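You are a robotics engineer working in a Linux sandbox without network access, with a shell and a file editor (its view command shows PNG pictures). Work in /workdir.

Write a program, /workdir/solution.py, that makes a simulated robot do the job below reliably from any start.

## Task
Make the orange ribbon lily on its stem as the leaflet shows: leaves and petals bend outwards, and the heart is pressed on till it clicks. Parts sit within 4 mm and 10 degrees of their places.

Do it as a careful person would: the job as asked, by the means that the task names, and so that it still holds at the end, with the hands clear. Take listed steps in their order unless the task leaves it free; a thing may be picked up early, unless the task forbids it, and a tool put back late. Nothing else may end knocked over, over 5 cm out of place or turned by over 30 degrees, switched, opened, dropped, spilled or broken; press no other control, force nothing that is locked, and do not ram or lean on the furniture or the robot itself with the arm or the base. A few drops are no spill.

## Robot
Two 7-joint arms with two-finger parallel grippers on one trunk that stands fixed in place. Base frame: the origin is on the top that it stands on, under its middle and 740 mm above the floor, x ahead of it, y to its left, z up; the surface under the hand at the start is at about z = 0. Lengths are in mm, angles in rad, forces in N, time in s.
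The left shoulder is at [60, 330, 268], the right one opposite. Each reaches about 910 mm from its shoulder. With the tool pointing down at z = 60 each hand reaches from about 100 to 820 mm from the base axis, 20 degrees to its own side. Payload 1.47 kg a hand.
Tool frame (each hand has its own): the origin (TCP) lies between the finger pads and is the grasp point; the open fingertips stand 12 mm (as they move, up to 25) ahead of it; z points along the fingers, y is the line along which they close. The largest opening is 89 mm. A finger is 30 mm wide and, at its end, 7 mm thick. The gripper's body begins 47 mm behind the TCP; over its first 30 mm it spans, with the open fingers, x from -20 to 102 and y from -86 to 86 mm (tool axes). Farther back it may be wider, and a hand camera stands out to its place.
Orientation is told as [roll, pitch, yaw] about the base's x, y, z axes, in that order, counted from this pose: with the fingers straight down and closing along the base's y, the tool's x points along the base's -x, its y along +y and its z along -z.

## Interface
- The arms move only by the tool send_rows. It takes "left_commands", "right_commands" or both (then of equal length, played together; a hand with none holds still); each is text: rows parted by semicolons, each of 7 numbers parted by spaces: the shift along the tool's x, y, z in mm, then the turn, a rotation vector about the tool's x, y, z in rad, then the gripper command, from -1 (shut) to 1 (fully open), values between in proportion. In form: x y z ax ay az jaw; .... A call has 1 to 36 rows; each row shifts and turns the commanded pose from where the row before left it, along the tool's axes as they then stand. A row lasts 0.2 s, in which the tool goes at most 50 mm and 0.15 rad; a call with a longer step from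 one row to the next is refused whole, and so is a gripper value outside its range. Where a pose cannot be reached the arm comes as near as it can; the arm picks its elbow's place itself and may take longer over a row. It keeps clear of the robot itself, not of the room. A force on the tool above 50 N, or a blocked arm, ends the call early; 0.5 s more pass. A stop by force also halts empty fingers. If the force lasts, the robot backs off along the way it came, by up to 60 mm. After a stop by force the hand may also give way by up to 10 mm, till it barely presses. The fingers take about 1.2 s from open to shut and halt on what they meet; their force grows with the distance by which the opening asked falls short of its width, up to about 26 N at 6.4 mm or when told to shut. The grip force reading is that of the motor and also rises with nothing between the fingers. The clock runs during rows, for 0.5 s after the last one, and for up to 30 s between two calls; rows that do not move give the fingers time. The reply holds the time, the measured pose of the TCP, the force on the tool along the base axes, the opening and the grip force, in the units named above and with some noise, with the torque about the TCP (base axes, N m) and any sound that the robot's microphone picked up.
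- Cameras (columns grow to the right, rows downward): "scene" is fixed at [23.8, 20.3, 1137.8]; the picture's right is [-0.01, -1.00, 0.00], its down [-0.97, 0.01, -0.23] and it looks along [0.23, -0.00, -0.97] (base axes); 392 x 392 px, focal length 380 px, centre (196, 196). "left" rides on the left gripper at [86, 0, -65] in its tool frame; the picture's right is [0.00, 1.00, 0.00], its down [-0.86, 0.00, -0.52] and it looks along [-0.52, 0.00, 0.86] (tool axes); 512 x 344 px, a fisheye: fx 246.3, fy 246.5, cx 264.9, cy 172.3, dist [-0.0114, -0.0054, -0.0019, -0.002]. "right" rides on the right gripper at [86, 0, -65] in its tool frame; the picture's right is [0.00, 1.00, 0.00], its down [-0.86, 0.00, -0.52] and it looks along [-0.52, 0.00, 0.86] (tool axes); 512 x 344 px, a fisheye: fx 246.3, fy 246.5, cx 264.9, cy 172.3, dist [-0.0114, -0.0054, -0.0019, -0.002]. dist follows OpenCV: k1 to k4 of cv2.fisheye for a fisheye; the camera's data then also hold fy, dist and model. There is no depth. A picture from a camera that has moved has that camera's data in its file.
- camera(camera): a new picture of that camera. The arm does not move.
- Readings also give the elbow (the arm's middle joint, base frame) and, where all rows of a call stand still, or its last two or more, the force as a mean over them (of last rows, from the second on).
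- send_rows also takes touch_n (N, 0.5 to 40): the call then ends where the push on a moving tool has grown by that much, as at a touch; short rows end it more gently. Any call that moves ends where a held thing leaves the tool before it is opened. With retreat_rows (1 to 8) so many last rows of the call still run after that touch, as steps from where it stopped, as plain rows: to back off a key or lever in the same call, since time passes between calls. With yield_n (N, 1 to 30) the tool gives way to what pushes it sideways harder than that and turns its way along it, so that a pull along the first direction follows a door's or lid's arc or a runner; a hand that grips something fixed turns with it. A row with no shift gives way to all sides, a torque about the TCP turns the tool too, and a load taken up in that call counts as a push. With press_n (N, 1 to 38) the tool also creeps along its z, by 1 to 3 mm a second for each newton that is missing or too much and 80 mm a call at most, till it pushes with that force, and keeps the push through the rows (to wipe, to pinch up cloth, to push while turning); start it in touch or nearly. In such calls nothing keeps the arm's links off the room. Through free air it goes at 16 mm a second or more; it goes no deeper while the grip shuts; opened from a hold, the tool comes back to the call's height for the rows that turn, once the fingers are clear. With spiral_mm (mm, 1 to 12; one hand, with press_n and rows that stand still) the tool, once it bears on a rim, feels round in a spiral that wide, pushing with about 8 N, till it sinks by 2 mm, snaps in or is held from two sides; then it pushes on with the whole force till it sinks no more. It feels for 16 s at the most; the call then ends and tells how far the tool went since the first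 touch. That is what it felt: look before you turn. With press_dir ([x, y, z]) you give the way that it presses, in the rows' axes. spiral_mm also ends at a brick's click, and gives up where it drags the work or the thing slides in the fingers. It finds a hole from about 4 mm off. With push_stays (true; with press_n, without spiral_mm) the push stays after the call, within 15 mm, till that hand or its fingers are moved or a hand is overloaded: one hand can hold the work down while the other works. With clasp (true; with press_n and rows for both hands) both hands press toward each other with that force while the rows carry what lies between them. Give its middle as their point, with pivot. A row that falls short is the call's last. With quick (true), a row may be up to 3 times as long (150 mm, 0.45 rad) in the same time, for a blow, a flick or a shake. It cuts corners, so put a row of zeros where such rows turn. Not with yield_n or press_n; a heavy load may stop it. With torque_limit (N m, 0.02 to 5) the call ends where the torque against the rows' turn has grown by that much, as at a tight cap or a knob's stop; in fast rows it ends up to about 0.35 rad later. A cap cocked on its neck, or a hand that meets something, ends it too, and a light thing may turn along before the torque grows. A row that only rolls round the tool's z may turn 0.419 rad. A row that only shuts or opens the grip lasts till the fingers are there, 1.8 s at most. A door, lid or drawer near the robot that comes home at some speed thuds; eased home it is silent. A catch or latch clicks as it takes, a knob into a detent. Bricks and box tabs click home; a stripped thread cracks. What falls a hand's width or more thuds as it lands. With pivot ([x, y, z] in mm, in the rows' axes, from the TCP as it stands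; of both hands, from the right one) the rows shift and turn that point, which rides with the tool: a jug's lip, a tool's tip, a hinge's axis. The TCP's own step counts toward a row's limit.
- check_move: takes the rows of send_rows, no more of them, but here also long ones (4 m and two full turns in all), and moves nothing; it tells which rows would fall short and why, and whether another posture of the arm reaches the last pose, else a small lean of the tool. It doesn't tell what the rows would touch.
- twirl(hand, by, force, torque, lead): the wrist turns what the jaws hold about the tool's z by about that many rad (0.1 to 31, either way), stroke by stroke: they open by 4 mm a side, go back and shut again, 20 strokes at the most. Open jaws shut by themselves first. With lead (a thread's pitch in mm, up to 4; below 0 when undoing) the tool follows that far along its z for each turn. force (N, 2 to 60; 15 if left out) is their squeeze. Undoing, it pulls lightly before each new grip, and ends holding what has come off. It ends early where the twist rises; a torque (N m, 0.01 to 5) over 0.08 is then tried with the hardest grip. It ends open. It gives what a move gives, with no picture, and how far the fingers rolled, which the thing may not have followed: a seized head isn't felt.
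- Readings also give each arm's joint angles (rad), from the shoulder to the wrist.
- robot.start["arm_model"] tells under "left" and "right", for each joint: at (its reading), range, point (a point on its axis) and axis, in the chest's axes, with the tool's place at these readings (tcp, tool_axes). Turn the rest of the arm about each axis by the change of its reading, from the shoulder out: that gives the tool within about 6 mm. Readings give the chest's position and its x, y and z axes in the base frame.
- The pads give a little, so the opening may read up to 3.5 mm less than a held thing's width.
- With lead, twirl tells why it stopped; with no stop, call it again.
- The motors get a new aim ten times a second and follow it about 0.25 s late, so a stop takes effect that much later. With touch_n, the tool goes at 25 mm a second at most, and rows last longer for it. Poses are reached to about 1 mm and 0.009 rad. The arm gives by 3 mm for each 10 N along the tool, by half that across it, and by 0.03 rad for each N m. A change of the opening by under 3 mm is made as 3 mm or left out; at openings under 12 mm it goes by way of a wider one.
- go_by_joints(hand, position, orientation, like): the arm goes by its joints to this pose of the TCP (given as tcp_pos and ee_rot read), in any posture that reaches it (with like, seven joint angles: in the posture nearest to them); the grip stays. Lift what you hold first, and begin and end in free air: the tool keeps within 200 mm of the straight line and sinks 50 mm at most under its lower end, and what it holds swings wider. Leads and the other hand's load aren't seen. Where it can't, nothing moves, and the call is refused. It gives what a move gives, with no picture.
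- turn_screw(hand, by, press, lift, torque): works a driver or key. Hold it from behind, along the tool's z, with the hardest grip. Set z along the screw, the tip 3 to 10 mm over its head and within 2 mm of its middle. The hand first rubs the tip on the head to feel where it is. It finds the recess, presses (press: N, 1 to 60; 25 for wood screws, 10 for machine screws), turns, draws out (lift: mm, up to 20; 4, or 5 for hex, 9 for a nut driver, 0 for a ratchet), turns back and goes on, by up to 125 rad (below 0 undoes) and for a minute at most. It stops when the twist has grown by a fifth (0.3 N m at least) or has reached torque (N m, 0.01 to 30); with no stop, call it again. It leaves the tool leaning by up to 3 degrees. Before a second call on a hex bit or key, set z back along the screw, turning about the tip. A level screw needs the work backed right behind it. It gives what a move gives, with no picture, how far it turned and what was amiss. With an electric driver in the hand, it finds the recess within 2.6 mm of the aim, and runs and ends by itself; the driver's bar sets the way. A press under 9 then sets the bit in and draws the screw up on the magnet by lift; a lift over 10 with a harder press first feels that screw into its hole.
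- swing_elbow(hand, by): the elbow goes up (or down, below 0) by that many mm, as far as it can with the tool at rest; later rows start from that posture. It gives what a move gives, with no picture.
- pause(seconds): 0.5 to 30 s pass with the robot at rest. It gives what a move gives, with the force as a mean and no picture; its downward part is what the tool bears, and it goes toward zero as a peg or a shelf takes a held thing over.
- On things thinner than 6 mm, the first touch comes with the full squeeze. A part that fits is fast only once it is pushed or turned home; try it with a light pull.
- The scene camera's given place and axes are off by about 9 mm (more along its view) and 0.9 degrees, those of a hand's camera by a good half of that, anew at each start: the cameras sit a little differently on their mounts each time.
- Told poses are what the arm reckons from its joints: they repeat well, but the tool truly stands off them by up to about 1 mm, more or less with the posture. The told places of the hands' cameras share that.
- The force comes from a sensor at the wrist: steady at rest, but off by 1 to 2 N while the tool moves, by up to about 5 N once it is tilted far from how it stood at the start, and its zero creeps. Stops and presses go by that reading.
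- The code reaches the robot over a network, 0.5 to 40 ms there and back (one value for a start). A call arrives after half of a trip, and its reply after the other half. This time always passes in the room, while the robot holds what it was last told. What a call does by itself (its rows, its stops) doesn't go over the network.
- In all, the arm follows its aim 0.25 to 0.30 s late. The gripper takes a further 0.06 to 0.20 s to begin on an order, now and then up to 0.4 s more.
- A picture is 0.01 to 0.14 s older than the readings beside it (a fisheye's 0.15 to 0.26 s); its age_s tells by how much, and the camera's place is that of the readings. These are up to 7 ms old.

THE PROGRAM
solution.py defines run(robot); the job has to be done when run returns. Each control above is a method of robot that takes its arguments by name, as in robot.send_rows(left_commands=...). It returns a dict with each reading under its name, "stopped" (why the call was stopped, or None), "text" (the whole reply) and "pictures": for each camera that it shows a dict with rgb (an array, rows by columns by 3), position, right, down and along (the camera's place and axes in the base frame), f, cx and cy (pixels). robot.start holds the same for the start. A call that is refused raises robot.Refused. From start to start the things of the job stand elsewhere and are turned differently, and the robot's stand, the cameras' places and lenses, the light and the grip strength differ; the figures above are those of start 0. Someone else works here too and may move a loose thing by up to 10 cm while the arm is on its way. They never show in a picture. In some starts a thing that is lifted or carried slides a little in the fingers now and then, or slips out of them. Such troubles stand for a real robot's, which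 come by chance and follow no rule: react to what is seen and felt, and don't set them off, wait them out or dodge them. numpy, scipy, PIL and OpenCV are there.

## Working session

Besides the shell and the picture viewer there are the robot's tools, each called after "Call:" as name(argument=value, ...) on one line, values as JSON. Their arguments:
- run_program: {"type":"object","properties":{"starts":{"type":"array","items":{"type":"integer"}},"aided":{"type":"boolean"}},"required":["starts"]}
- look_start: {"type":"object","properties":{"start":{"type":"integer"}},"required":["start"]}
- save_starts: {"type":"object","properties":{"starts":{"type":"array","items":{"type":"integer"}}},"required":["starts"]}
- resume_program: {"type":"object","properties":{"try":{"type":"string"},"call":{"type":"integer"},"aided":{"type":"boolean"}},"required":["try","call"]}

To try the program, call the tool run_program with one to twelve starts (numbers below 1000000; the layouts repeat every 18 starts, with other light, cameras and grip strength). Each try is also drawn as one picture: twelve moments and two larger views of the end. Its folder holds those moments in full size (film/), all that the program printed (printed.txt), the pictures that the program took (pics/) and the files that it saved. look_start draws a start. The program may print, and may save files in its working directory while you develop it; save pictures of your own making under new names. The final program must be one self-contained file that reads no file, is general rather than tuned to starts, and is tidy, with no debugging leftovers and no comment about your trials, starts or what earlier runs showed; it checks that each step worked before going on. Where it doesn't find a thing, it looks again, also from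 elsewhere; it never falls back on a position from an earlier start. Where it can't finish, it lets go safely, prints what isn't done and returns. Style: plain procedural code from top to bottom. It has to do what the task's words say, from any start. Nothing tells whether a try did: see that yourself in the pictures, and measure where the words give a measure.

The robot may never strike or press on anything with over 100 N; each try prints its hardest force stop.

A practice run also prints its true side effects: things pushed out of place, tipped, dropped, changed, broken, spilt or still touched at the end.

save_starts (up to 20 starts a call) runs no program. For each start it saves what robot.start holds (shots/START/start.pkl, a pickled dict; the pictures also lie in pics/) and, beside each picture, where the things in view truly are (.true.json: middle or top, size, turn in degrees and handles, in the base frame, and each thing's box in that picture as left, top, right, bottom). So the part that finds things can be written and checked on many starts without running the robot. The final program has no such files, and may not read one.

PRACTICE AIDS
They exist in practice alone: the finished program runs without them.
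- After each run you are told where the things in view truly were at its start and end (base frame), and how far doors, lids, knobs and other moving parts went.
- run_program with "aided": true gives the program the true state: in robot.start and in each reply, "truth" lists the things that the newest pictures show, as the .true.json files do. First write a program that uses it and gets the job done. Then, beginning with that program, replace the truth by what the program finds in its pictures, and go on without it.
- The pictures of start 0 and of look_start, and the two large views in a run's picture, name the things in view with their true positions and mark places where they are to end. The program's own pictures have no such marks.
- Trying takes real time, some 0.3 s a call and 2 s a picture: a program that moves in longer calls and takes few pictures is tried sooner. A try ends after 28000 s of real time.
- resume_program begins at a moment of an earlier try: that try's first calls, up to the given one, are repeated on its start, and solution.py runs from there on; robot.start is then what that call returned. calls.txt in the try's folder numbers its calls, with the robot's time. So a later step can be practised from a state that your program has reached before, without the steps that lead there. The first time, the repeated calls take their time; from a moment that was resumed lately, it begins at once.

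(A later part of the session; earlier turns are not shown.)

```bash
cd /workdir && cat src/d_vision.py src/e_arms.py src/f_room.py
```

```text
# ---------------------------------------------------------------- pictures, and fitting meshes to their edges

EDGE_BIAS = 0.2


def project(view, points):
    """Pixels of points of the base frame in a fisheye picture."""
    P = (points - view["camera"][:3, 3]) @ view["camera"][:3, :3]
    r = np.hypot(P[..., 0], P[..., 1]) + 1e-9
    angle = np.arctan2(r, P[..., 2])
    scale = angle * np.polyval(view["lens"], np.minimum(angle, 1.4) ** 2) / r
    return P[..., :2] * scale[..., None] * view["focal"] + view["centre"]


def rays(view, pixels):
    """Directions in the base frame along which these pixels look."""
    xy = (np.asarray(pixels, float) - view["centre"]) / view["focal"]
    r = np.linalg.norm(xy, axis=-1) + 1e-9
    angle = r
    for _ in range(5):
        angle = r / np.polyval(view["lens"], np.minimum(angle, 1.4) ** 2)
    P = np.concatenate([xy * (np.sin(angle) / r)[..., None], np.cos(angle)[..., None]], -1)
    return P @ view["camera"][:3, :3].T


def sample(image, pixels):
    pixels = pixels.astype(np.float32)
    return cv2.remap(image, pixels[..., 0], pixels[..., 1], cv2.INTER_LINEAR, borderMode=cv2.BORDER_REPLICATE)


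def pixel_index(view, points):
    """Row and column of the pixels that show these points; points out of the picture land on its border."""
    height, width = view["rgb"].shape[:2]
    pixels = np.clip(project(view, points) + 0.5, 0, (width - 1, height - 1)).astype(int)
    return pixels[..., 1], pixels[..., 0]


def ramp(value, low, high):
    return np.clip((value - low) / (high - low), 0, 1)


def paints(rgb):
    """For each paint, how much every pixel looks like it."""
    r, g, b = cv2.GaussianBlur(rgb, (0, 0), 0.6).transpose(2, 0, 1)
    red = ramp((r - 2 * g + b) / (r + g + 12), 0.07, 0.2) * ramp(r - g, 10, 22)
    light = np.maximum(r, g)
    ground = cv2.GaussianBlur(cv2.morphologyEx(light, cv2.MORPH_CLOSE, np.ones((15, 15))), (0, 0), 2)
    dark = ramp(light / (ground + 1), 0.72, 0.5) * (1 - red)
    black = np.maximum(ramp(light, 80, 50) * (1 - red), dark)
    green = np.maximum(ramp((g - np.maximum(r, b)) / (g + 12), 0.06, 0.2), 0.85 * dark)
    return np.dstack([0 * r, red, green, black, ramp((r - g) / (r + g + 12), 0.1, 0.2)]).astype(np.float32)


def inside_picture(view, pixels):
    height, width = view["rgb"].shape[:2]
    return (np.all((pixels > 3) & (pixels < (width - 4, height - 4)), -1)
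            & (np.linalg.norm(pixels - view["centre"], axis=-1) < 248))


def crossings(eye, points, triangles):
    """For each line of sight through a point: does it cross a triangle at all, and does it before the point?"""
    if not len(triangles) or not len(points):
        return np.zeros(len(points), bool), np.zeros(len(points), bool)
    P, corners = points - eye, triangles - eye
    axis = unit(unit(P).mean(0))
    cone = np.arccos(np.clip((unit(P) @ axis).min(), -1, 1))
    ways = unit(corners)
    span = np.linalg.norm(ways - np.roll(ways, 1, 1), axis=2).max(1)
    corners = corners[np.arccos(np.clip(ways @ axis, -1, 1)).min(1) < cone + 1.2 * span]
    planes = np.cross(corners, np.roll(corners, -1, 1))
    planes /= np.sum(planes[:, 0] * corners[:, 2], 1)[:, None, None] + 1e-9
    u, v, w = (P @ planes[:, k].T for k in range(3))
    crossed = (u > 0) & (v > 0) & (w > 0)
    before = u + v + w > 1 + 0.8 / np.linalg.norm(P, axis=1)[:, None]
    return crossed.any(1), (crossed & before).any(1)


def triangles_of(things):
    return np.concatenate([np.zeros((0, 3, 3))] + [apply(T, shape["V"])[shape["F"]] for shape, T in things])


def outline(shape, T, view, cover, spacing):
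    """Visible points on the edges of a mesh: in its frame, with their outward directions in the picture, and paints."""
    eye = view["camera"][:3, 3]
    facing = np.sum(shape["normal"] * (apply(inverse(T), eye) - shape["centroid"]), 1) > 0
    a, b = facing[shape["sides"]].T
    chosen = shape["rim"] | (a != b) | (shape["crease"] & a & b)
    ends = shape["V"][shape["edges"][chosen]]
    face = np.where(a, *shape["sides"].T)[chosen]
    pixels = project(view, apply(T, ends))
    length = np.linalg.norm(pixels[:, 1] - pixels[:, 0], axis=1) + 1e-6
    total = np.cumsum(length)
    along = np.arange(spacing / 2, total[-1], spacing)
    k = np.searchsorted(total, along)
    way = ends[k, 1] - ends[k, 0]
    points = ends[k, 1] - way * ((total[k] - along) / length[k])[:, None]
    world = apply(T, points)
    out = unit(np.cross(way @ T[:3, :3].T, world - eye))
    out *= np.sign(np.sum(out * (world - apply(T, shape["centroid"][face[k]])), 1))[:, None]
    pixels = project(view, world)
    keep = inside_picture(view, pixels)
    backed, hidden = crossings(eye, world + 0.15 * out, triangles_of([(shape, T)]))
    keep &= ~hidden
    keep[keep] = ~crossings(eye, (world + 0.4 * out)[keep], cover)[1]
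    tangent = unit(project(view, apply(T, points + 0.05 * unit(way))) - pixels)
    normal = tangent[:, ::-1] * (1, -1)
    normal *= np.sign(np.sum(normal * (project(view, world + 0.1 * out) - pixels), 1))[:, None]
    paint = np.where(backed, PLAIN, shape["paint"][face[k]])
    return points[keep], normal[keep], paint[keep]


def find_edges(view, pixels, normal, paint, reach):
    """Along each normal the likeliest edge within reach: its offset in pixels, and how much to trust it."""
    steps = np.arange(-reach - 2, reach + 2.1, 0.5)
    line = pixels[:, None] + steps[:, None] * normal[:, None]
    side = normal[:, None, ::-1] * (0.7, -0.7)
    colour = (sample(view["rgb"], line + side) + sample(view["rgb"], line - side)) / 2
    slope = np.linalg.norm(colour[:, 4:] - colour[:, :-4] + colour[:, 3:-1] - colour[:, 1:-3], axis=2)
    rows = np.arange(len(pixels))
    painted = np.dstack([sample(view["paint"][..., :4], line), sample(view["paint"][..., 4], line)])[rows, :, paint]
    leaves = np.clip(painted[:, :-8] - painted[:, 8:], 0, 1)
    before, middle, after = slope[:, 1:-3], slope[:, 2:-2], slope[:, 3:-1]
    trust = np.where(paint[:, None] == PLAIN, 0.5, 0.15 + 0.85 * leaves) * middle / (middle + 40)
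    trust *= (middle >= before) & (middle > after) & (middle > 12)
    k = np.argmax(trust * np.exp(-0.5 * (steps[4:-4] / (0.7 * reach)) ** 2), 1)
    before, middle, after = before[rows, k], middle[rows, k], after[rows, k]
    fraction = np.clip(0.5 * (before - after) / (before - 2 * middle + after - 1e-6), -0.5, 0.5)
    return steps[4:-4][k] + 0.5 * fraction, trust[rows, k]


def fit(things, views, reaches, gives, standing=()):
    """Move the things till their edges lie on those in the pictures.

    Each give tells how far a thing may turn about and shift along the base axes (degrees, mm). Every camera may be off
    by its view's slack. Returns for each thing and view the number of edge points that were found and looked for."""
    count = 6 * len(things)
    stiffness = 1 / np.concatenate([*(np.r_[np.radians(give[:3]), give[3:]] for give in gives),
                                    np.repeat([view["slack"] for view in views], 3)]) ** 2
    total = np.zeros(len(stiffness))
    views = [dict(view) for view in views]
    fixed = triangles_of([(thing["shape"], thing["T"]) for thing in standing])
    seen = np.zeros((len(things), len(views), 2))
    for reach in reaches:
        H, slope = np.diag(stiffness), -stiffness * total
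        for i, thing in enumerate(things):
            rest = triangles_of([(rest["shape"], rest["T"]) for rest in things if rest is not thing])
            for j, view in enumerate(views):
                cover = np.concatenate([fixed, rest, view["cover"]])
                points, normal, paint = outline(thing["shape"], thing["T"], view, cover, max(1.5, reach / 1.5))
                if "focus" in thing:
                    near = np.linalg.norm(points - thing["focus"], axis=1) < 48
                    points, normal, paint = points[near], normal[near], paint[near]
                if not len(points):
                    seen[i, j] = 0
                    continue
                world = apply(thing["T"], points)
                pixels = project(view, world)
                gradient = np.sum((project(view, world + 0.01 * np.eye(3)[:, None]) - pixels) * normal, 2).T / 0.01
                offset, trust = find_edges(view, pixels - EDGE_BIAS * normal * (paint > 0)[:, None], normal, paint, reach)
                spread = max(0.4, reach / 3)
                weight = trust / (1 + (offset / spread) ** 2) ** 2 / spread ** 2
                J = np.hstack([np.cross(world - middle_of(thing), gradient), gradient, -gradient])
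                rows = np.r_[6 * i:6 * i + 6, count + 3 * j:count + 3 * j + 3]
                H[np.ix_(rows, rows)] += J.T @ (J * weight[:, None])
                slope[rows] += J.T @ (weight * offset)
                seen[i, j] = np.sum((np.abs(offset) < 0.8) & (trust > 0.1)), len(points)
        step = np.linalg.solve(H, slope)
        total += step
        for thing, change in zip(things, step[:count].reshape(-1, 6)):
            middle = middle_of(thing)
            thing["T"] = pose(middle + change[3:], turn(change[:3])) @ pose(-middle) @ thing["T"]
        for view, change in zip(views, step[count:].reshape(-1, 3)):
            view["camera"] = shifted(view["camera"], change)
    return seen


def support(seen):
    """The share of a thing's edge points that were found in the pictures."""
    found, sought = seen.reshape(-1, 2).sum(0)
    return found / (sought + 5)


def silhouette(view, triangles, grow=0):
    """The pixels that these triangles cover."""
    image = np.zeros(view["rgb"].shape[:2], np.uint8)
    ahead = unit(triangles - view["camera"][:3, 3]) @ view["camera"][:3, 2] > 0.15
    for corners in np.round(8 * project(view, triangles[ahead.all(1)])).astype(np.int32):
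        cv2.fillConvexPoly(image, corners, 1, shift=3)
    return cv2.dilate(image, cv2.getStructuringElement(cv2.MORPH_ELLIPSE, (2 * grow + 1,) * 2)) > 0


# ---------------------------------------------------------------- the arms' joints and bulk

ARMS = {}
TRUNK, ELBOW, WRIST, GRIPPER = 7, 8, 12, 16
HAND_BALLS = (((0, 0, -247), 60), ((0, 0, -190), 50), ((0, 0, -130), 50), ((0, 0, -75), 60), ((85, 0, -80), 40),
              ((0, 45, -35), 45), ((0, -45, -35), 45), ((0, 0, 10), 50))


def read_arms(start):
    chest = np.array(start["chest position"], float)
    for hand in HANDS:
        told = start["arm_model"][hand]
        ARMS[hand] = dict(at=np.array(told["at"]), range=np.array(told["range"]), axis=unit(np.array(told["axis"])),
                          point=np.array(told["point"]) + chest,
                          tool=frame(np.array(told["tcp"]) + chest, told["tool_axes"][2], told["tool_axes"][0]))


def link_motions(hand, joints):
    """For many postures, how each link has turned and shifted since the start."""
    arm = ARMS[hand]
    R, p = np.eye(3)[None], np.zeros((1, 3))
    motions = []
    for axis, point, angle in zip(arm["axis"], arm["point"], (joints - arm["at"]).T):
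        step = turn(angle[:, None] * axis)
        R, p = R @ step, p + times(R, point - step @ point)
        motions.append((R, p))
    return motions


def cone_turns(axis, a, b, cosine):
    """Both turns about the axis after which the scalar product of a and b has this value."""
    along_a, along_b = np.sum(a * axis, -1), np.sum(b * axis, -1)
    size = np.linalg.norm(np.cross(axis, a), axis=-1) * np.linalg.norm(np.cross(axis, b), axis=-1)
    with np.errstate(invalid="ignore"):
        spread = np.arccos((cosine - along_a * along_b) / (size + 1e-12))
    middle = angle_about(axis, a, b)
    return np.concatenate([middle + spread, middle - spread])


def postures(hand, T):
    """The joint angles that put the tool at T, in closed form for a fan of angles of the last joint."""
    arm = ARMS[hand]
    a, p = arm["axis"], arm["point"]
    G = T @ inverse(arm["tool"])
    t7 = np.linspace(*arm["range"][6], 90) - arm["at"][6]
    R6 = G[:3, :3] @ turn(-t7[:, None] * a[6])
    reach = apply(G, p[6]) + R6 @ (p[4] - p[6]) - p[1]
    fore, upper = p[4] - p[3], p[1] - p[3]
    t4 = cone_turns(a[3], fore, upper, (fore @ fore + upper @ upper - np.sum(reach ** 2, 1)) / 2)
    keep = np.flatnonzero(np.isfinite(t4))
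    t4, t7, R6, reach = t4[keep], t7[keep % 90], R6[keep % 90], unit(reach[keep % 90])
    if not len(keep):
        return np.zeros((0, 7))
    R4 = turn(t4[:, None] * a[3])
    bent = unit(R4 @ fore - upper)
    normal = unit(np.cross(bent, reach))
    R3 = turn(normal * angle_about(normal, bent, reach)[:, None])
    swing = cone_turns(reach, times(R3, R4 @ a[4]), R6 @ a[5], 0.0)
    keep = np.flatnonzero(np.isfinite(swing))
    if not len(keep):
        return np.zeros((0, 7))
    rows = keep % len(t4)
    R3 = turn(reach[rows] * swing[keep, None]) @ R3[rows]
    wrist = (R3 @ R4[rows]).transpose(0, 2, 1) @ R6[rows]
    t5 = angle_about(a[4], a[5], wrist @ a[5])
    t6 = -angle_about(a[5], a[4], a[4] @ wrist)
    t2 = np.nan_to_num(cone_turns(a[1], a[2], a[0], R3 @ a[2] @ a[0]))
    R3, R2 = np.concatenate([R3, R3]), turn(t2[:, None] * a[1])
    t1 = angle_about(a[0], R2 @ a[2], R3 @ a[2])
    t3 = -angle_about(a[2], a[0] @ R2, a[0] @ R3)
    joints = np.column_stack([t1, t2, t3, np.tile(np.column_stack([t4[rows], t5, t6, t7[rows]]), (2, 1))])
    joints = (joints + arm["at"] + np.pi) % (2 * np.pi) - np.pi
    return joints[np.all((joints > arm["range"][:, 0]) & (joints < arm["range"][:, 1]), 1)]


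def tool_poses(hand, joints):
    R, p = link_motions(hand, joints)[6]
    T = np.tile(np.eye(4), (len(joints), 1, 1))
    T[:, :3, :3], T[:, :3, 3] = R, p
    return T @ ARMS[hand]["tool"]


def arm_balls(hand, joints):
    """Centres and radii of balls that cover the arm from its foot to the fingertips, for many postures."""
    arm = ARMS[hand]
    shoulder, upper, elbow, wrist = arm["point"][1:5]
    forearm = arm["axis"][4] * np.sign(arm["axis"][4] @ (wrist - elbow))
    rise = arm["axis"][2] * np.sign(arm["axis"][2] @ (elbow - shoulder))
    balls = [(0, shoulder * (1, 1, share), 70) for share in (0.1, 0.4, 0.7)]
    balls += [(1, shoulder + rise * along, 75) for along in (0, 90, 180, 270)] + [(2, elbow, 90)]
    balls += [(3, wrist - forearm * back, radius) for back, radius in ((300, 70), (230, 60), (160, 55), (90, 60), (0, 70))]
    balls += [(6, apply(arm["tool"], p), radius) for p, radius in HAND_BALLS]
    motions = link_motions(hand, joints)
    centres = np.stack([motions[link][0] @ p + motions[link][1] for link, p, _ in balls], 1)
    return centres, np.array([radius for *_, radius in balls], float)


# ---------------------------------------------------------------- room to move

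SOLIDS = {}
FIXED = ("stand", "pole", "camera", "left flange", "left foot", "right flange", "right foot")


def box_distance(points, low, high):
    """Distance from a box, negative inside it."""
    beyond = np.maximum(np.subtract(low, points), np.subtract(points, high))
    return np.linalg.norm(np.maximum(beyond, 0), axis=-1) + np.minimum(beyond.max(-1), 0)


def solid_distance(points, names=None):
    """Distance from the nearest solid. Solids are boxes, or upright cylinders round a box where they have a radius."""
    nearest = np.full(points.shape[:-1], np.inf)
    for name in SOLIDS if names is None else names:
        T, low, high, radius = SOLIDS[name]
        local = apply(inverse(T), points)
        if radius:
            flat = box_distance(local[..., :2], low[:2], high[:2])
            local, low, high = np.stack([flat, local[..., 2]], -1), (-1000, low[2]), (radius, high[2])
        nearest = np.minimum(nearest, box_distance(local, low, high))
    return nearest


def set_up_room(start):
    """What is there before anything has been seen: the top, the robot's mounts, and a layer not yet looked into."""
    SOLIDS.clear()
    SOLIDS["table"] = pose(), (-2000, -2000, -100), (2000, 2000, 0), 0
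    SOLIDS["stand"] = pose(), (-100, 0, 0), (0, 0, 110), 60
    SOLIDS["pole"] = pose(), (-150, -35, 0), (15, 35, 1200), 0
    SOLIDS["camera"] = pose(start["pictures"]["scene"]["position"]), (-90, -90, -40), (90, 90, 100), 0
    for hand in HANDS:
        foot = pose(ARMS[hand]["point"][1] * (1, 1, 0))
        SOLIDS[f"{hand} flange"] = foot, (0, 0, 0), (0, 0, 14), 65
        SOLIDS[f"{hand} foot"] = foot, (0, 0, 0), (0, 0, 150), 48
    SOLIDS["unknown"] = pose(), (170, -2000, 0), (2000, 2000, 200), 0


def arm_room(hand, joints, last=None, alone=False):
    """For many postures, the room left between the arm (up to a ball) and the solids, the other arm and itself."""
    centres, radii = arm_balls(hand, joints)
    others, other_radii = arm_balls(other(hand), joints_now(other(hand))[None])
    moving, far = slice(TRUNK - 2, last), slice(WRIST, None)
    solid = solid_distance(centres[:, moving], [name for name in SOLIDS if hand not in name]) - radii[moving]
    mutual = np.linalg.norm(centres[:, moving, None] - others, axis=-1) - radii[moving, None] - other_radii
    own = np.linalg.norm(centres[:, far, None] - centres[:, None, :TRUNK], axis=-1) - radii[far, None] - radii[:TRUNK]
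    return np.minimum(solid.min(1), mutual[..., :3 if alone else None].min((1, 2))), own.min((1, 2))


def good_postures(hand, T, alone=False):
    """The postures for a tool pose that keep the arm clear, with their costs, the best first."""
    joints = postures(hand, T)
    if len(joints):
        limits = ARMS[hand]["range"]
        slack = np.minimum(joints - limits[:, 0], limits[:, 1] - joints).min(1)
        room, own = arm_room(hand, joints, GRIPPER, alone)
        height = arm_balls(hand, joints)[0][:, ELBOW - 1, 2]
        cost = (2 - height / 300 + 10 * np.maximum(0, 0.35 - slack) + np.maximum(0, 50 - own) / 15
                + np.maximum(0, 40 - room) / 10 + 0.2 * np.abs(joints[:, 2]) + 0.5 * np.maximum(0, abs(joints[:, 4]) - 1.5)
                + 0.3 * np.maximum(0, np.abs(joints[:, 0]) - 1.8) + 4 * np.maximum(0, 0.75 - joints[:, 3]))
        order = [k for k in np.argsort(cost) if room[k] > 5 and own[k] > -10 and slack[k] > 0.05]
        return joints[order], cost[order]
    return joints, np.zeros(0)
```

```bash
cd /workdir && cat src/g_motion.py src/h_sight.py src/i_find.py
```

```text
# ---------------------------------------------------------------- moving the arms

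STATE = {}
FULL_OPENING = 89.0


def other(hand):
    return HANDS[1 - HANDS.index(hand)]


def side(hand):
    return 1 - 2 * HANDS.index(hand)


def reading(hand, name):
    return np.array(STATE["reply"][f"{hand}_{name}"], float)


def joints_now(hand):
    return reading(hand, "joint angles")


def tcp_now(hand):
    return pose(reading(hand, "tcp_pos"), Rotation.from_euler("xyz", reading(hand, "ee_rot")).as_matrix() @ DOWN)


def tool_of(hand, tcp):
    """The frame between the finger pads, which lies a little off the told TCP."""
    return shifted(tcp @ pose(STATE[hand]["offset"]), STATE[hand]["shift"])


def tcp_of(hand, tool):
    return shifted(tool @ pose(-STATE[hand]["offset"]), -STATE[hand]["shift"])


def tool_now(hand):
    return tool_of(hand, tcp_now(hand))


def aim(hand):
    return tool_of(hand, STATE[hand]["aim"])


def mount(hand):
    """The camera in the frame between the finger pads."""
    return pose(-STATE[hand]["offset"]) @ STATE[hand]["told mount"] @ STATE[hand]["error"]


def rows_through(hand, poses, step, angle=0.14):
    rows, here = [], STATE[hand]["aim"]
    for T in poses:
        T = tcp_of(hand, T)
        way, rotation = T[:3, 3] - here[:3, 3], turn_vector(here[:3, :3].T @ T[:3, :3])
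        count = int(max(1, np.ceil(np.linalg.norm(way) / step), np.ceil(np.linalg.norm(rotation) / angle)))
        for k in range(count):
            rows.append(np.r_[way @ here[:3, :3] @ turn(rotation * k / count), rotation] / count)
        here = T
    return rows, here


def commands(hand, rows):
    jaw = 2 * STATE[hand]["opening"] / FULL_OPENING - 1
    return {f"{hand}_commands": "; ".join(" ".join(f"{value:.6f}" for value in (*row, jaw)) for row in rows)}


def reachable(hand, *poses):
    rows, _ = rows_through(hand, poses, 150, 0.5)
    return "every row" in STATE["robot"].check_move(**commands(hand, rows))["text"]


def move(hand, *poses, step=40, still=2, **options):
    """Go through the poses on straight lines and come to rest; tell whether the last one was reached."""
    rows, end = rows_through(hand, poses, step)
    rows += [np.zeros(6)] * still
    for first in range(0, len(rows), 36):
        STATE["reply"] = STATE["robot"].send_rows(**commands(hand, rows[first:first + 36]), **options)
        if STATE["reply"]["stopped"]:
            break
    distance, angle = gap(tcp_now(hand), end)
    arrived = not STATE["reply"]["stopped"] and distance < 9 and angle < 4
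    STATE[hand]["aim"] = end if arrived else tcp_now(hand)
    carry(hand)
    return arrived


def carry(hand):
    """Keep the known pose of a held part with the hand."""
    if STATE[hand]["load"]:
        part, grip = STATE[hand]["load"]
        part["T"] = tool_now(hand) @ grip


def set_opening(hand, opening):
    STATE[hand]["opening"] = float(np.clip(opening, 0, FULL_OPENING))
    move(hand, still=4)


def swing(hand, T, joints):
    """Go to a pose by the joints, in a given posture."""
    tcp = tcp_of(hand, T)
    try:
        STATE["reply"] = STATE["robot"].go_by_joints(
            hand=hand, position=tcp[:3, 3].tolist(), like=joints.tolist(),
            orientation=Rotation.from_matrix(tcp[:3, :3] @ DOWN).as_euler("xyz").tolist())
    except STATE["robot"].Refused:
        return False
    arrived = gap(tcp_now(hand), tcp)[0] < 5
    STATE[hand]["aim"] = tcp if arrived else tcp_now(hand)
    carry(hand)
    return arrived


def begin(robot):
    STATE.update({"robot": robot, "reply": robot.start, "arm costs": {}})
    read_arms(robot.start)
    set_up_room(robot.start)
    for hand in HANDS:
        STATE[hand] = dict(aim=tcp_now(hand), opening=FULL_OPENING, offset=np.zeros(3), shift=np.zeros(3), error=pose(),
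                           load=None)
        STATE[hand]["told mount"] = inverse(tcp_now(hand)) @ told_camera(robot.start["pictures"][hand])


# ---------------------------------------------------------------- taking pictures, and calibrating the cameras

def told_camera(picture):
    return frame(picture["position"], picture["along"], picture["right"])


def gripper_triangles(tool, opening, grow=0.5):
    pieces = [box(low - grow, high + grow) for low, high in gripper_boxes(opening)]
    return np.concatenate([apply(tool, V)[F] for V, F, _ in pieces])


def settle(view):
    """Work out where the camera and its gripper were, by the calibration as it stands."""
    state = STATE[view["hand"]]
    view["camera"] = shifted(view["told"] @ state["error"], state["shift"])
    view["tool"] = view["camera"] @ inverse(mount(view["hand"]))
    view["cover"] = gripper_triangles(view["tool"], view["opening"])[:12 * 9]
    rows, columns = np.indices(view["rgb"].shape[:2])
    view["open"] = inside_picture(view, np.dstack([columns, rows])) & ~silhouette(view, view["cover"], 2)


def look(hand):
    picture = STATE["robot"].camera(camera=hand)["pictures"][hand]
    rgb = picture["rgb"].astype(np.float32)
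    view = dict(hand=hand, rgb=rgb, paint=paints(rgb), told=told_camera(picture), slack=0.25,
                opening=reading(hand, "opening"), lens=np.r_[picture["dist"][::-1], 1],
                focal=np.array([picture["f"], picture["fy"]]), centre=np.array([picture["cx"], picture["cy"]]))
    settle(view)
    return view


def features(view):
    bright = (cv2.GaussianBlur(view["rgb"].max(2), (0, 0), 1.5) > 62).astype(np.uint8)
    square = np.ones((13, 13), np.uint8)
    mask = cv2.erode(cv2.morphologyEx(bright, cv2.MORPH_CLOSE, square), square)
    sift = cv2.SIFT_create(contrastThreshold=0.01, enable_precise_upscale=True)
    spots, codes = sift.detectAndCompute(cv2.cvtColor(view["rgb"].astype(np.uint8), cv2.COLOR_RGB2GRAY), mask)
    keep = [k for k, spot in enumerate(spots) if spot.size < 7]
    ways = rays(view, [spots[k].pt for k in keep])
    return ways, np.sqrt(codes[keep] / codes[keep].sum(1, keepdims=True))


def matched_rays(views):
    """Pairs of views, and pairs of rays of theirs that look at the same spot."""
    found = [features(view) for view in views]
    pairs, ways = [], []
    for i, (a, codes_a) in enumerate(found):
        for j, (b, codes_b) in enumerate(found[:i]):
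            alike = codes_a @ codes_b.T
            alike[np.abs(unit(np.cross(views[j]["camera"][:3, 3] - views[i]["camera"][:3, 3], a)) @ b.T) > 0.07] = 0
            second, best = np.sqrt(2 - 2 * np.clip(np.sort(alike, 1)[:, -2:].T, 0, 1))
            partner = alike.argmax(1)
            good = (best < 0.62 * second) & (best < 0.33) & (alike.argmax(0)[partner] == np.arange(len(a)))
            pairs += [(i, j)] * good.sum()
            ways.append(np.stack([a[good], b[partner[good]]], 1))
    return np.array(pairs), np.concatenate(ways)


def ray_misses(eyes, ways):
    """By how many pixels each pair of rays misses each other."""
    planes = np.cross((eyes[:, 1] - eyes[:, 0])[:, None], ways)
    return 246 * np.sum(planes[:, 0] * ways[:, 1], 1) / np.linalg.norm(planes, axis=(1, 2))


def meeting_points(eyes, ways):
    """Where pairs of rays meet; those that cross too flatly are left out."""
    base, normal = eyes[:, 1] - eyes[:, 0], np.cross(ways[:, 0], ways[:, 1])
    sine = np.sum(normal ** 2, 1)
    along = np.sum(np.cross(base, ways[:, 1]) * normal, 1) / (sine + 1e-9)
    return (eyes[:, 0] + along[:, None] * ways[:, 0])[(sine > 0.04) & (along > 60) & (along < 900)]


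def calibrate(views):
    """Find how each camera sits on its hand and how each arm stands to the other; return the spots seen in the room."""
    pairs, ways = matched_rays(views)
    cameras = np.array([view["camera"] for view in views])
    gives = np.r_[np.tile([0.03] * 3 + [15] * 3 + [2] * 3, 2), np.tile([0.001] * 3 + [0.5] * 3, len(views))]
    effect = np.zeros((len(views), 6, len(gives)))
    for k, view in enumerate(views):
        first = 9 * HANDS.index(view["hand"])
        effect[k, :, first:first + 6] = np.kron(np.eye(2), cameras[k, :3, :3])
        effect[k, 3:, first + 6:first + 9] = np.eye(3)
        effect[k, :, 18 + 6 * k:24 + 6 * k] = np.eye(6)

    def moved(changes):
        turned = times(turn(changes[..., :3].reshape(-1, 3)), ways.reshape(-1, 3))
        return cameras[pairs, :3, 3] + changes[..., 3:], turned.reshape(ways.shape)

    values = np.zeros(len(gives))
    for spread in (5, 3, 2, 1, 0.5, 0.4, 0.3, 0.3):
        changes = (effect @ values)[pairs]
        miss = ray_misses(*moved(changes))
        slopes = np.array([ray_misses(*moved(changes + nudge)) - miss for nudge in 1e-5 * np.eye(12).reshape(12, 2, 6)])
        J = np.einsum("kn,nkp->np", slopes / 1e-5, effect[pairs].reshape(len(pairs), 12, -1))
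        weight = 0.5 / (1 + (miss / spread) ** 2) ** 2 / spread ** 2
        values -= np.linalg.solve(J.T @ (J * weight[:, None]) + np.diag(gives ** -2.0),
                                  J.T @ (weight * miss) + values / gives ** 2)
    eyes, turned = moved((effect @ values)[pairs])
    good = np.abs(ray_misses(eyes, turned)) < 0.6
    for hand, found in zip(HANDS, values[:18].reshape(2, 9)):
        STATE[hand]["error"] = STATE[hand]["error"] @ pose(found[3:6], turn(found[:3]))
        STATE[hand]["shift"] = STATE[hand]["shift"] + found[6:]
    for view, change in zip(views, values[18:].reshape(-1, 6)):
        view["told"] = pose(view["told"][:3, 3] + change[3:], turn(change[:3]) @ view["told"][:3, :3])
        settle(view)
    return meeting_points(eyes[good], turned[good])


def find_fingers(hand, views):
    """Measure where the fingers truly are on the hand; they look the same in all its pictures."""
    opening = views[0]["opening"]
    shape = mesh([box(np.maximum(low, (-15, -99, -99)), high, BLACK) for low, high in gripper_boxes(opening)[:4]])
    shape["crease"][:] = False
    knuckles = gripper_triangles(pose(), opening, 1.5)[12 * 4:12 * 9]
    fingers = dict(shape=shape, T=pose())
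    own = [dict(view, camera=mount(hand), cover=knuckles, slack=0.01) for view in views]
    fit([fingers], own, (8, 6, 6, 4, 4, 3, 2, 2), [(0.01, 0.01, 0.01, 3, 3, 3)])
    STATE[hand]["offset"] = STATE[hand]["offset"] + fingers["T"][:3, 3]
    for view in views:
        settle(view)


# ---------------------------------------------------------------- finding things

THINGS = []
FREE = (20, 20, 20, 10, 10, 10)
FLAT = (0.03, 0.03, 10, 10, 10, 2)


def agreement(views, masks, points, within=520):
    """For each point, the share of the views that show it in which it lies on their mask."""
    hits, shown = np.zeros(points.shape[:-1]), np.zeros(points.shape[:-1])
    for view, mask in zip(views, masks):
        index = pixel_index(view, points)
        clear = view["open"][index] & (np.linalg.norm(points - view["camera"][:3, 3], axis=-1) < within)
        hits += clear * mask[index]
        shown += clear
    return hits / np.maximum(shown, 2)


def level_grid(height, step):
    return np.dstack(np.broadcast_arrays(np.arange(-40, 900, step)[:, None], np.arange(-900, 900, step), float(height)))


def best_views(views, point, count):
    """The nearest views that show the point freely."""
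    around = point + 12 * np.vstack([np.eye(3), -np.eye(3)])
    showing = [view for view in views if view["open"][pixel_index(view, around)].all()]
    return sorted(showing, key=lambda view: np.linalg.norm(view["camera"][:3, 3] - point))[:count]


def channels(view):
    return cv2.GaussianBlur(view["rgb"], (0, 0), 1).transpose(2, 0, 1)


def best_fit(candidates, views, reaches, give, standing=()):
    """Fit each candidate, and return the one whose edges are found best."""
    for thing in candidates:
        seen = fit([thing], views, reaches, [give], standing)
        thing["support"], thing["merit"] = support(seen), 1.5 * seen[..., 0].sum() - 0.5 * seen[..., 1].sum()
    return max(candidates, key=lambda thing: thing["merit"])


def find_pot(views):
    grid = level_grid(41, 4)
    soil = agreement(views, [(g > r - 4) & (b < 0.8 * g) & (g < 150) for r, g, b in map(channels, views)], grid)
    disc = cv2.getStructuringElement(cv2.MORPH_ELLIPSE, (27, 27)).astype(float)
    filled = cv2.filter2D(soil, -1, disc / disc.sum())
    centre = grid.reshape(-1, 3)[filled.argmax()]
    views = best_views(views, centre + 20 * Z, 6)
    if filled.max() < 0.5 or len(views) < 2:
        return None
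    pot = best_fit([thing_at("pot", pose(centre * (1, 1, 0)))], views, (8, 5, 3), (0.03, 0.03, 0.03, 10, 10, 2))
    sockets = np.array([(x, y, 0) for x in (-2.5, 0, 2.5) for y in (-5, 0, 5)])
    sockets = np.vstack([sockets + p for p in ((21, 0, 52), (-21, 0, 52), (0, 8, 84), (0, -8, 84))])
    turned = np.array([apply(pot["T"] @ spin(Z, yaw), sockets) for yaw in range(180)])
    yaw = agreement(views, [view["paint"][..., GREEN] for view in views], turned).mean(1).argmax()
    pot = best_fit([thing_at("pot", pot["T"] @ spin(Z, yaw + more)) for more in (-8, 0, 8)], views, (3, 2, 2, 1.5), FLAT)
    return pot if pot["support"] > 0.4 else None


def find_racks(views):
    step = 3
    grid = level_grid(RACK_HEIGHT, step)
    masks = [(np.abs(r - b) < 0.17 * g) & (g > 70) & (g < 190) for r, g, b in map(channels, views)]
    wood = agreement(views, [wooden(view) for view in views], grid)
    grey = agreement(views, masks, grid) - 2 * wood
    offsets = np.dstack(np.meshgrid(*[np.arange(-195, 196, step)] * 2, 0, indexing="ij")).reshape(131, 131, 3)
    scores, yaws = [], np.arange(-45, 45, 3)
    for yaw in yaws:
        beyond = (np.abs(apply(spin(Z, -yaw), offsets)[..., :2]) - RACK_HALF).max(2)
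        top, border = beyond < 0, (beyond > 8) & (beyond < 25)
        scores.append(cv2.filter2D(grey, -1, top / top.sum()) + cv2.filter2D(wood, -1, border / border.sum()))
    scores, racks = np.array(scores), []
    while len(racks) < 2 and scores.max() > 1.1:
        k, row, column = np.unravel_index(scores.argmax(), scores.shape)
        centre = grid[row, column] * (1, 1, 0)
        scores[:, np.linalg.norm(grid - centre, axis=2) < 220] = 0
        near = best_views(views, centre, 7)
        T = best_fit([thing_at("wide rack", pose(centre) @ spin(Z, yaws[k]))], near, (8, 5, 3, 2), FLAT)["T"]
        candidates = [thing_at(kind, T @ spin(Z, yaw)) for kind in RACK_SLOTS for yaw in (0, 180)]
        racks.append(best_fit(candidates, near, (2, 1.5), FLAT))
    return racks


def wooden(view):
    r, g, b = channels(view)
    return (r > 120) & (b < 0.8 * r) & (b > 0.45 * r) & (g > 0.76 * r) & (g < 0.94 * r)


def find_furniture(views, spots):
    """Mark as solids the wall behind the top and the leaflet, which is the plane with the most spots on it."""
    grid = level_grid(0, 10)
    wood = agreement(views, [wooden(view) for view in views], grid, 700) > 0.5
    SOLIDS["wall"] = pose(), (grid[wood.sum(1) > 15][-1, 0, 0] + 5, -2000, -100), (2000, 2000, 2000), 0
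    spots = spots[(box_distance(spots, (300, -500, 25), (900, 500, 330)) < 0) & (solid_distance(spots, ["wall"]) > 0)]
    trios = spots[np.random.default_rng(0).integers(len(spots), size=(200, 3))]
    normals = unit(np.cross(trios[:, 1] - trios[:, 0], trios[:, 2] - trios[:, 0]))
    on = (np.abs(np.sum((spots - trios[:, :1]) * normals[:, None], 2)) < 3) & normals.any(1)[:, None]
    printed = spots[on[on.sum(1).argmax()]]
    normal = np.linalg.svd(printed - printed.mean(0), full_matrices=False)[2][2]
    board = frame(printed.mean(0), normal * np.sign(normal[2]), Z)
    printed = apply(inverse(board), printed)
    across = np.arange(-400, 401, 2)
    foot = apply(board, across[:, None] * Y + X * (12 - board[2, 3]) / board[2, 0])
    runs = ndimage.label(agreement(views, [~wooden(view) for view in views], foot, 700) > 0.8)[0]
    width = np.r_[across[(runs == runs[len(runs) // 2]) & (runs > 0)], np.percentile(printed[:, 1], (1, 99))]
    SOLIDS["leaflet"] = board, (-300, width.min() - 3, -250), (np.percentile(printed[:, 0], 99) + 35, width.max() + 3, 3), 0


def find_clutter(spots):
    """Mark as solids the heaps of spots above the top that belong to nothing known."""
    spots = spots[(spots[:, 2] > 18) & (spots[:, 2] < 300) & (spots[:, 0] > -40)]
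    spots = spots[solid_distance(spots, [*FIXED, "wall", "leaflet"]) > 30]
    spots = spots[cKDTree([middle_of(thing)[:2] for thing in THINGS]).query(spots[:, :2])[0] > 100]
    spots = spots[cKDTree(spots).query_ball_point(spots, 40, return_length=True) > 3]
    while len(spots):
        heap = np.linalg.norm((spots - spots[0])[:, :2], axis=1) < 120
        SOLIDS[f"clutter {len(spots)}"] = pose(), spots[heap].min(0) * (1, 1, 0) - 55, spots[heap].max(0) + (55, 55, 35), 0
        spots = spots[~heap]


def telling_pixels(view, things):
    """The pixels that neither the gripper nor one of these known things accounts for."""
    triangles = [apply(thing["T"], thing["shape"]["V"])[thing["shape"]["F"]] for thing in things]
    for k, thing in enumerate(things):
        if thing["kind"] in RACK_SLOTS:
            normal = thing["shape"]["normal"] @ thing["T"][:3, :3].T
            facing = np.sum(normal * (view["camera"][:3, 3] - triangles[k][:, 0]), 1) > 0
            triangles[k] = split(triangles[k][facing & (np.abs(normal[:, 2]) < 0.5)], 5)
    return view["open"] & ~silhouette(view, np.concatenate([np.zeros((0, 3, 3)), *triangles]), 1)


def split(triangles, rounds):
    """Cut long triangles in two again and again, so that they follow the fisheye's bent lines."""
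    for _ in range(rounds):
        longest = np.linalg.norm(triangles - np.roll(triangles, -1, 1), axis=2).argmax(1)
        a, b, c = (triangles[np.arange(len(triangles)), (longest + k) % 3] for k in range(3))
        triangles = np.concatenate([np.stack([a, (a + b) / 2, c], 1), np.stack([(a + b) / 2, b, c], 1)])
    return triangles


def painted_cells(views, masks, low, high, size=3):
    """The middles of the cells of space within a box that lie on the masks of at least two views."""
    cells = []
    for view, mask in zip(views, masks):
        ways = rays(view, np.argwhere(mask)[:, ::-1]).astype(np.float32)
        eye = view["camera"][:3, 3]
        depths = np.arange(max(60, box_distance(eye, low, high)), 520, size, dtype=np.float32)
        points = (eye + ways * depths[:, None, None]).reshape(-1, 3)
        inside = np.round(points[np.all((points > low) & (points < high), 1)] / size).astype(int) + 500
        cells.append(np.unique(np.ravel_multi_index(inside.T, (1000,) * 3)))
    cells, counts = np.unique(np.concatenate(cells), return_counts=True)
    return (np.column_stack(np.unravel_index(cells[counts > 1], (1000,) * 3)) - 500.0) * size


def coverage(shape, views, maps, centres, turns):
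    """For many poses of a mesh, the area in pixels that has its paint in the pictures, less the area that hasn't."""
    spots = shape["patches"]
    points = centres[:, None] + (spots["points"] - spots["points"].mean(0)) @ turns.transpose(0, 2, 1)
    normals = spots["normal"] @ turns.transpose(0, 2, 1)
    total = 0
    for view, image in zip(views, maps):
        sight = centres.mean(0) - view["camera"][:3, 3]
        area = (np.abs(normals @ unit(sight)) + 0.2 * np.linalg.norm(spots["normal"], axis=1)) * (view["focal"][0] / np.linalg.norm(sight)) ** 2
        total = total + np.sum(area * image[(*pixel_index(view, points), spots["paint"])], 1)
    return total


def guesses(kind, views, centre, maps, count):
    """Distinct poses of a part near a point that cover its paint in the pictures well, with their coverage."""
    shape, generator = SHAPES[kind], np.random.default_rng(0)
    turns = Rotation.random(1500 if kind in BLADES else 300, random_state=0).as_matrix()
    score = coverage(shape, views, maps[0], np.tile(centre, (len(turns), 1)), turns)
    chosen = []
    for k in np.argsort(-score)[:200]:
        if len(chosen) < 14 and all(differ(kind, turns[k], turns[j]) > 30 for j in chosen):
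            chosen.append(k)
    turns, centres, rows = turns[chosen], np.tile(centre, (len(chosen), 1)), np.arange(len(chosen))
    for level, spread in ((0, 5), (0, 4), (0, 3), (1, 2), (1, 1.5), (1, 1), (1, 0.7)):
        nudges = generator.normal(0, spread, (len(chosen), 30, 6)) * (np.arange(30) > 0)[:, None]
        centres = centres[:, None] + nudges[..., :3]
        turns = turn(0.035 * nudges[..., 3:].reshape(-1, 3)).reshape(-1, 30, 3, 3) @ turns[:, None]
        score = coverage(shape, views, maps[level], centres.reshape(-1, 3), turns.reshape(-1, 3, 3)).reshape(-1, 30)
        best = score.argmax(1)
        centres, turns, score = centres[rows, best], turns[rows, best], score[rows, best]
    chosen = []
    for k in np.argsort(-score):
        if len(chosen) < count and all(differ(kind, turns[k], turns[j]) > 25 for j in chosen):
            chosen.append(k)
    pivot = shape["patches"]["points"].mean(0)
    return [(score[k], thing_at(kind, pose(centres[k], turns[k]) @ pose(-pivot))) for k in chosen]


def differ(kind, A, B):
    """The angle in degrees between two turns of a part; for round parts only their axes count."""
    cosine = (np.trace(A.T @ B) - 1) / 2 if kind in BLADES else A[:, 2] @ B[:, 2]
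    return np.degrees(np.arccos(np.clip(cosine, -1, 1)))


def mark_solids():
    """Enter the racks and the room of the flower among the solids."""
    for thing in THINGS:
        if thing["kind"] in RACK_SLOTS:
            half = np.array([*RACK_HALF, RACK_HEIGHT])
            SOLIDS[thing["kind"]] = shifted(thing["T"], -thing["T"][2, 3] * Z), -half, half, 0
        if thing["kind"] == "pot":
            SOLIDS["flower"] = thing["T"], (0, 0, 0), (0, 0, 200), 70


def neighbours(point, *but):
    return [thing for thing in THINGS if np.linalg.norm(middle_of(thing) - point) < 260
            and not any(thing is skipped for skipped in but)]


def identify(views, centre, kinds, standing):
    """The part of one of these kinds that the pictures show near a point, or None."""
    views = best_views(views, centre, 8)
    if len(views) < 2 or not kinds:
        return None
    maps = [[], []]
    for view in views:
        image = (2 * view["paint"][..., :3] - 1) * telling_pixels(view, standing)[..., None]
        scale = view["focal"][0] / np.linalg.norm(centre - view["camera"][:3, 3])
        for level, blur in zip(maps, (2.5, 0.8)):
            level.append(cv2.GaussianBlur(image + 0.4 * (blur > 1), (0, 0), blur * scale))
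    ranked = sorted((guess for kind in kinds for guess in guesses(kind, views, centre, maps, 4)), key=lambda g: -g[0])
    candidates = [thing for score, thing in ranked[:6] if score > min(0.6 * ranked[0][0], ranked[0][0] - 150)]
    best = best_fit(candidates, views, (5, 3, 2, 2), FREE, standing)
    if best["kind"] in RINGS:
        kind, flip = best["kind"], pose(RING_HEIGHT * Z) @ spin(X, 180)
        level = pose(middle_of(best) - RING_HEIGHT / 2 * Z)
        candidates = [thing_at(kind, T @ way) for T in (best["T"], level) for way in (pose(), flip)]
        best_fit(candidates, views, (4, 3, 2), FREE, standing)
        candidates = [thing_at(kind, thing["T"] @ spin(Z, 90 / RINGS[kind][1] * k))
                      for thing in candidates for k in range(4)]
        best = best_fit(candidates, views[:4], (2.5, 2, 1.5), FREE, standing)
    return best_fit([best], views, (2, 1.5), FREE, standing)


def find_parts(views, wanted, low, high):
    """Add to the known things those parts on the list that the views show within a box; return them."""
    found, wanted = [], list(wanted)
    telling = [telling_pixels(view, THINGS) for view in views]
    for paint in (RED, GREEN):
        painted = [cv2.dilate(view["paint"][..., paint], np.ones((2, 2))) > 0.45 for view in views]
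        sure = [(view["paint"][..., paint] > 0.55) & tells for view, tells in zip(views, telling)]
        points = painted_cells(views, sure, low, high)
        points = points[agreement(views, painted, points) > 0.6]
        points = points[solid_distance(points, [name for name in SOLIDS if name not in ("table", "unknown", "flower", *RACK_SLOTS)]) > np.clip(points[:, 2] / 2, 3, 20)]
        for _ in range(len(wanted) + 12):
            kinds = [kind for kind in dict.fromkeys(wanted) if SHAPES[kind]["colour"] == paint]
            fresh = agreement(views, [mask & tells for mask, tells in zip(painted, telling)], points)
            score = fresh - 1.5 * (1 - agreement(views, painted, points))
            points, score = points[score > 0.1], score[score > 0.1]
            if not kinds or len(points) < 6:
                break
            links = cKDTree(points).sparse_distance_matrix(cKDTree(points), 6.5, output_type="coo_matrix")
            peak = np.bincount(links.row, score[links.col] ** 3).argmax()
            groups = connected_components(links, directed=False)[1]
            heap = (groups == groups[peak]) & (np.linalg.norm(points - points[peak], axis=1) < 50)
            centre = np.average(points[heap], 0, score[heap] ** 4)
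            part = identify(views, centre, kinds, neighbours(centre))
            if DEBUG: print('   heap', paint, heap.sum(), score[peak].round(2), centre, part and (part['kind'], round(part['support'], 2), round(part['merit']), middle_of(part)))
            if part and part["support"] > 0.6:
                THINGS.append(part)
                found.append(part)
                wanted.remove(part["kind"])
                telling = [tells & telling_pixels(view, [part]) for view, tells in zip(views, telling)]
                heap &= np.linalg.norm(points - points[peak], axis=1) < 5
            points = points[~heap]
    return found


def in_slot(part):
    """Does the part stand in a rack?"""
    return part["T"][2, 2] > 0.97 and part["T"][2, 3] < 8 and solid_distance(part["T"][:3, 3], racks_known()) < -1


def racks_known():
    return [name for name in SOLIDS if name in RACK_SLOTS]


def grounded(part):
    """A part's pose set down on what it rests on, and by how much it was seen too high."""
    T = part["T"]
    if part["kind"] == "heart":
        T = frame(T[:3, 3], T[:3, 2], Z if T[2, 2] < 0.9 else X)
    points = apply(T, part["shape"]["V"])
    over_rack = solid_distance(points * (1, 1, 0), racks_known()) < -2
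    above = T[2, 3] - 4 if in_slot(part) else np.min(points[:, 2] - RACK_HEIGHT * over_rack) - 0.3 * (part["kind"] in BLADES)
    above = above if abs(above) < 3 else 0.0
    return shifted(T, -above * Z), above
```

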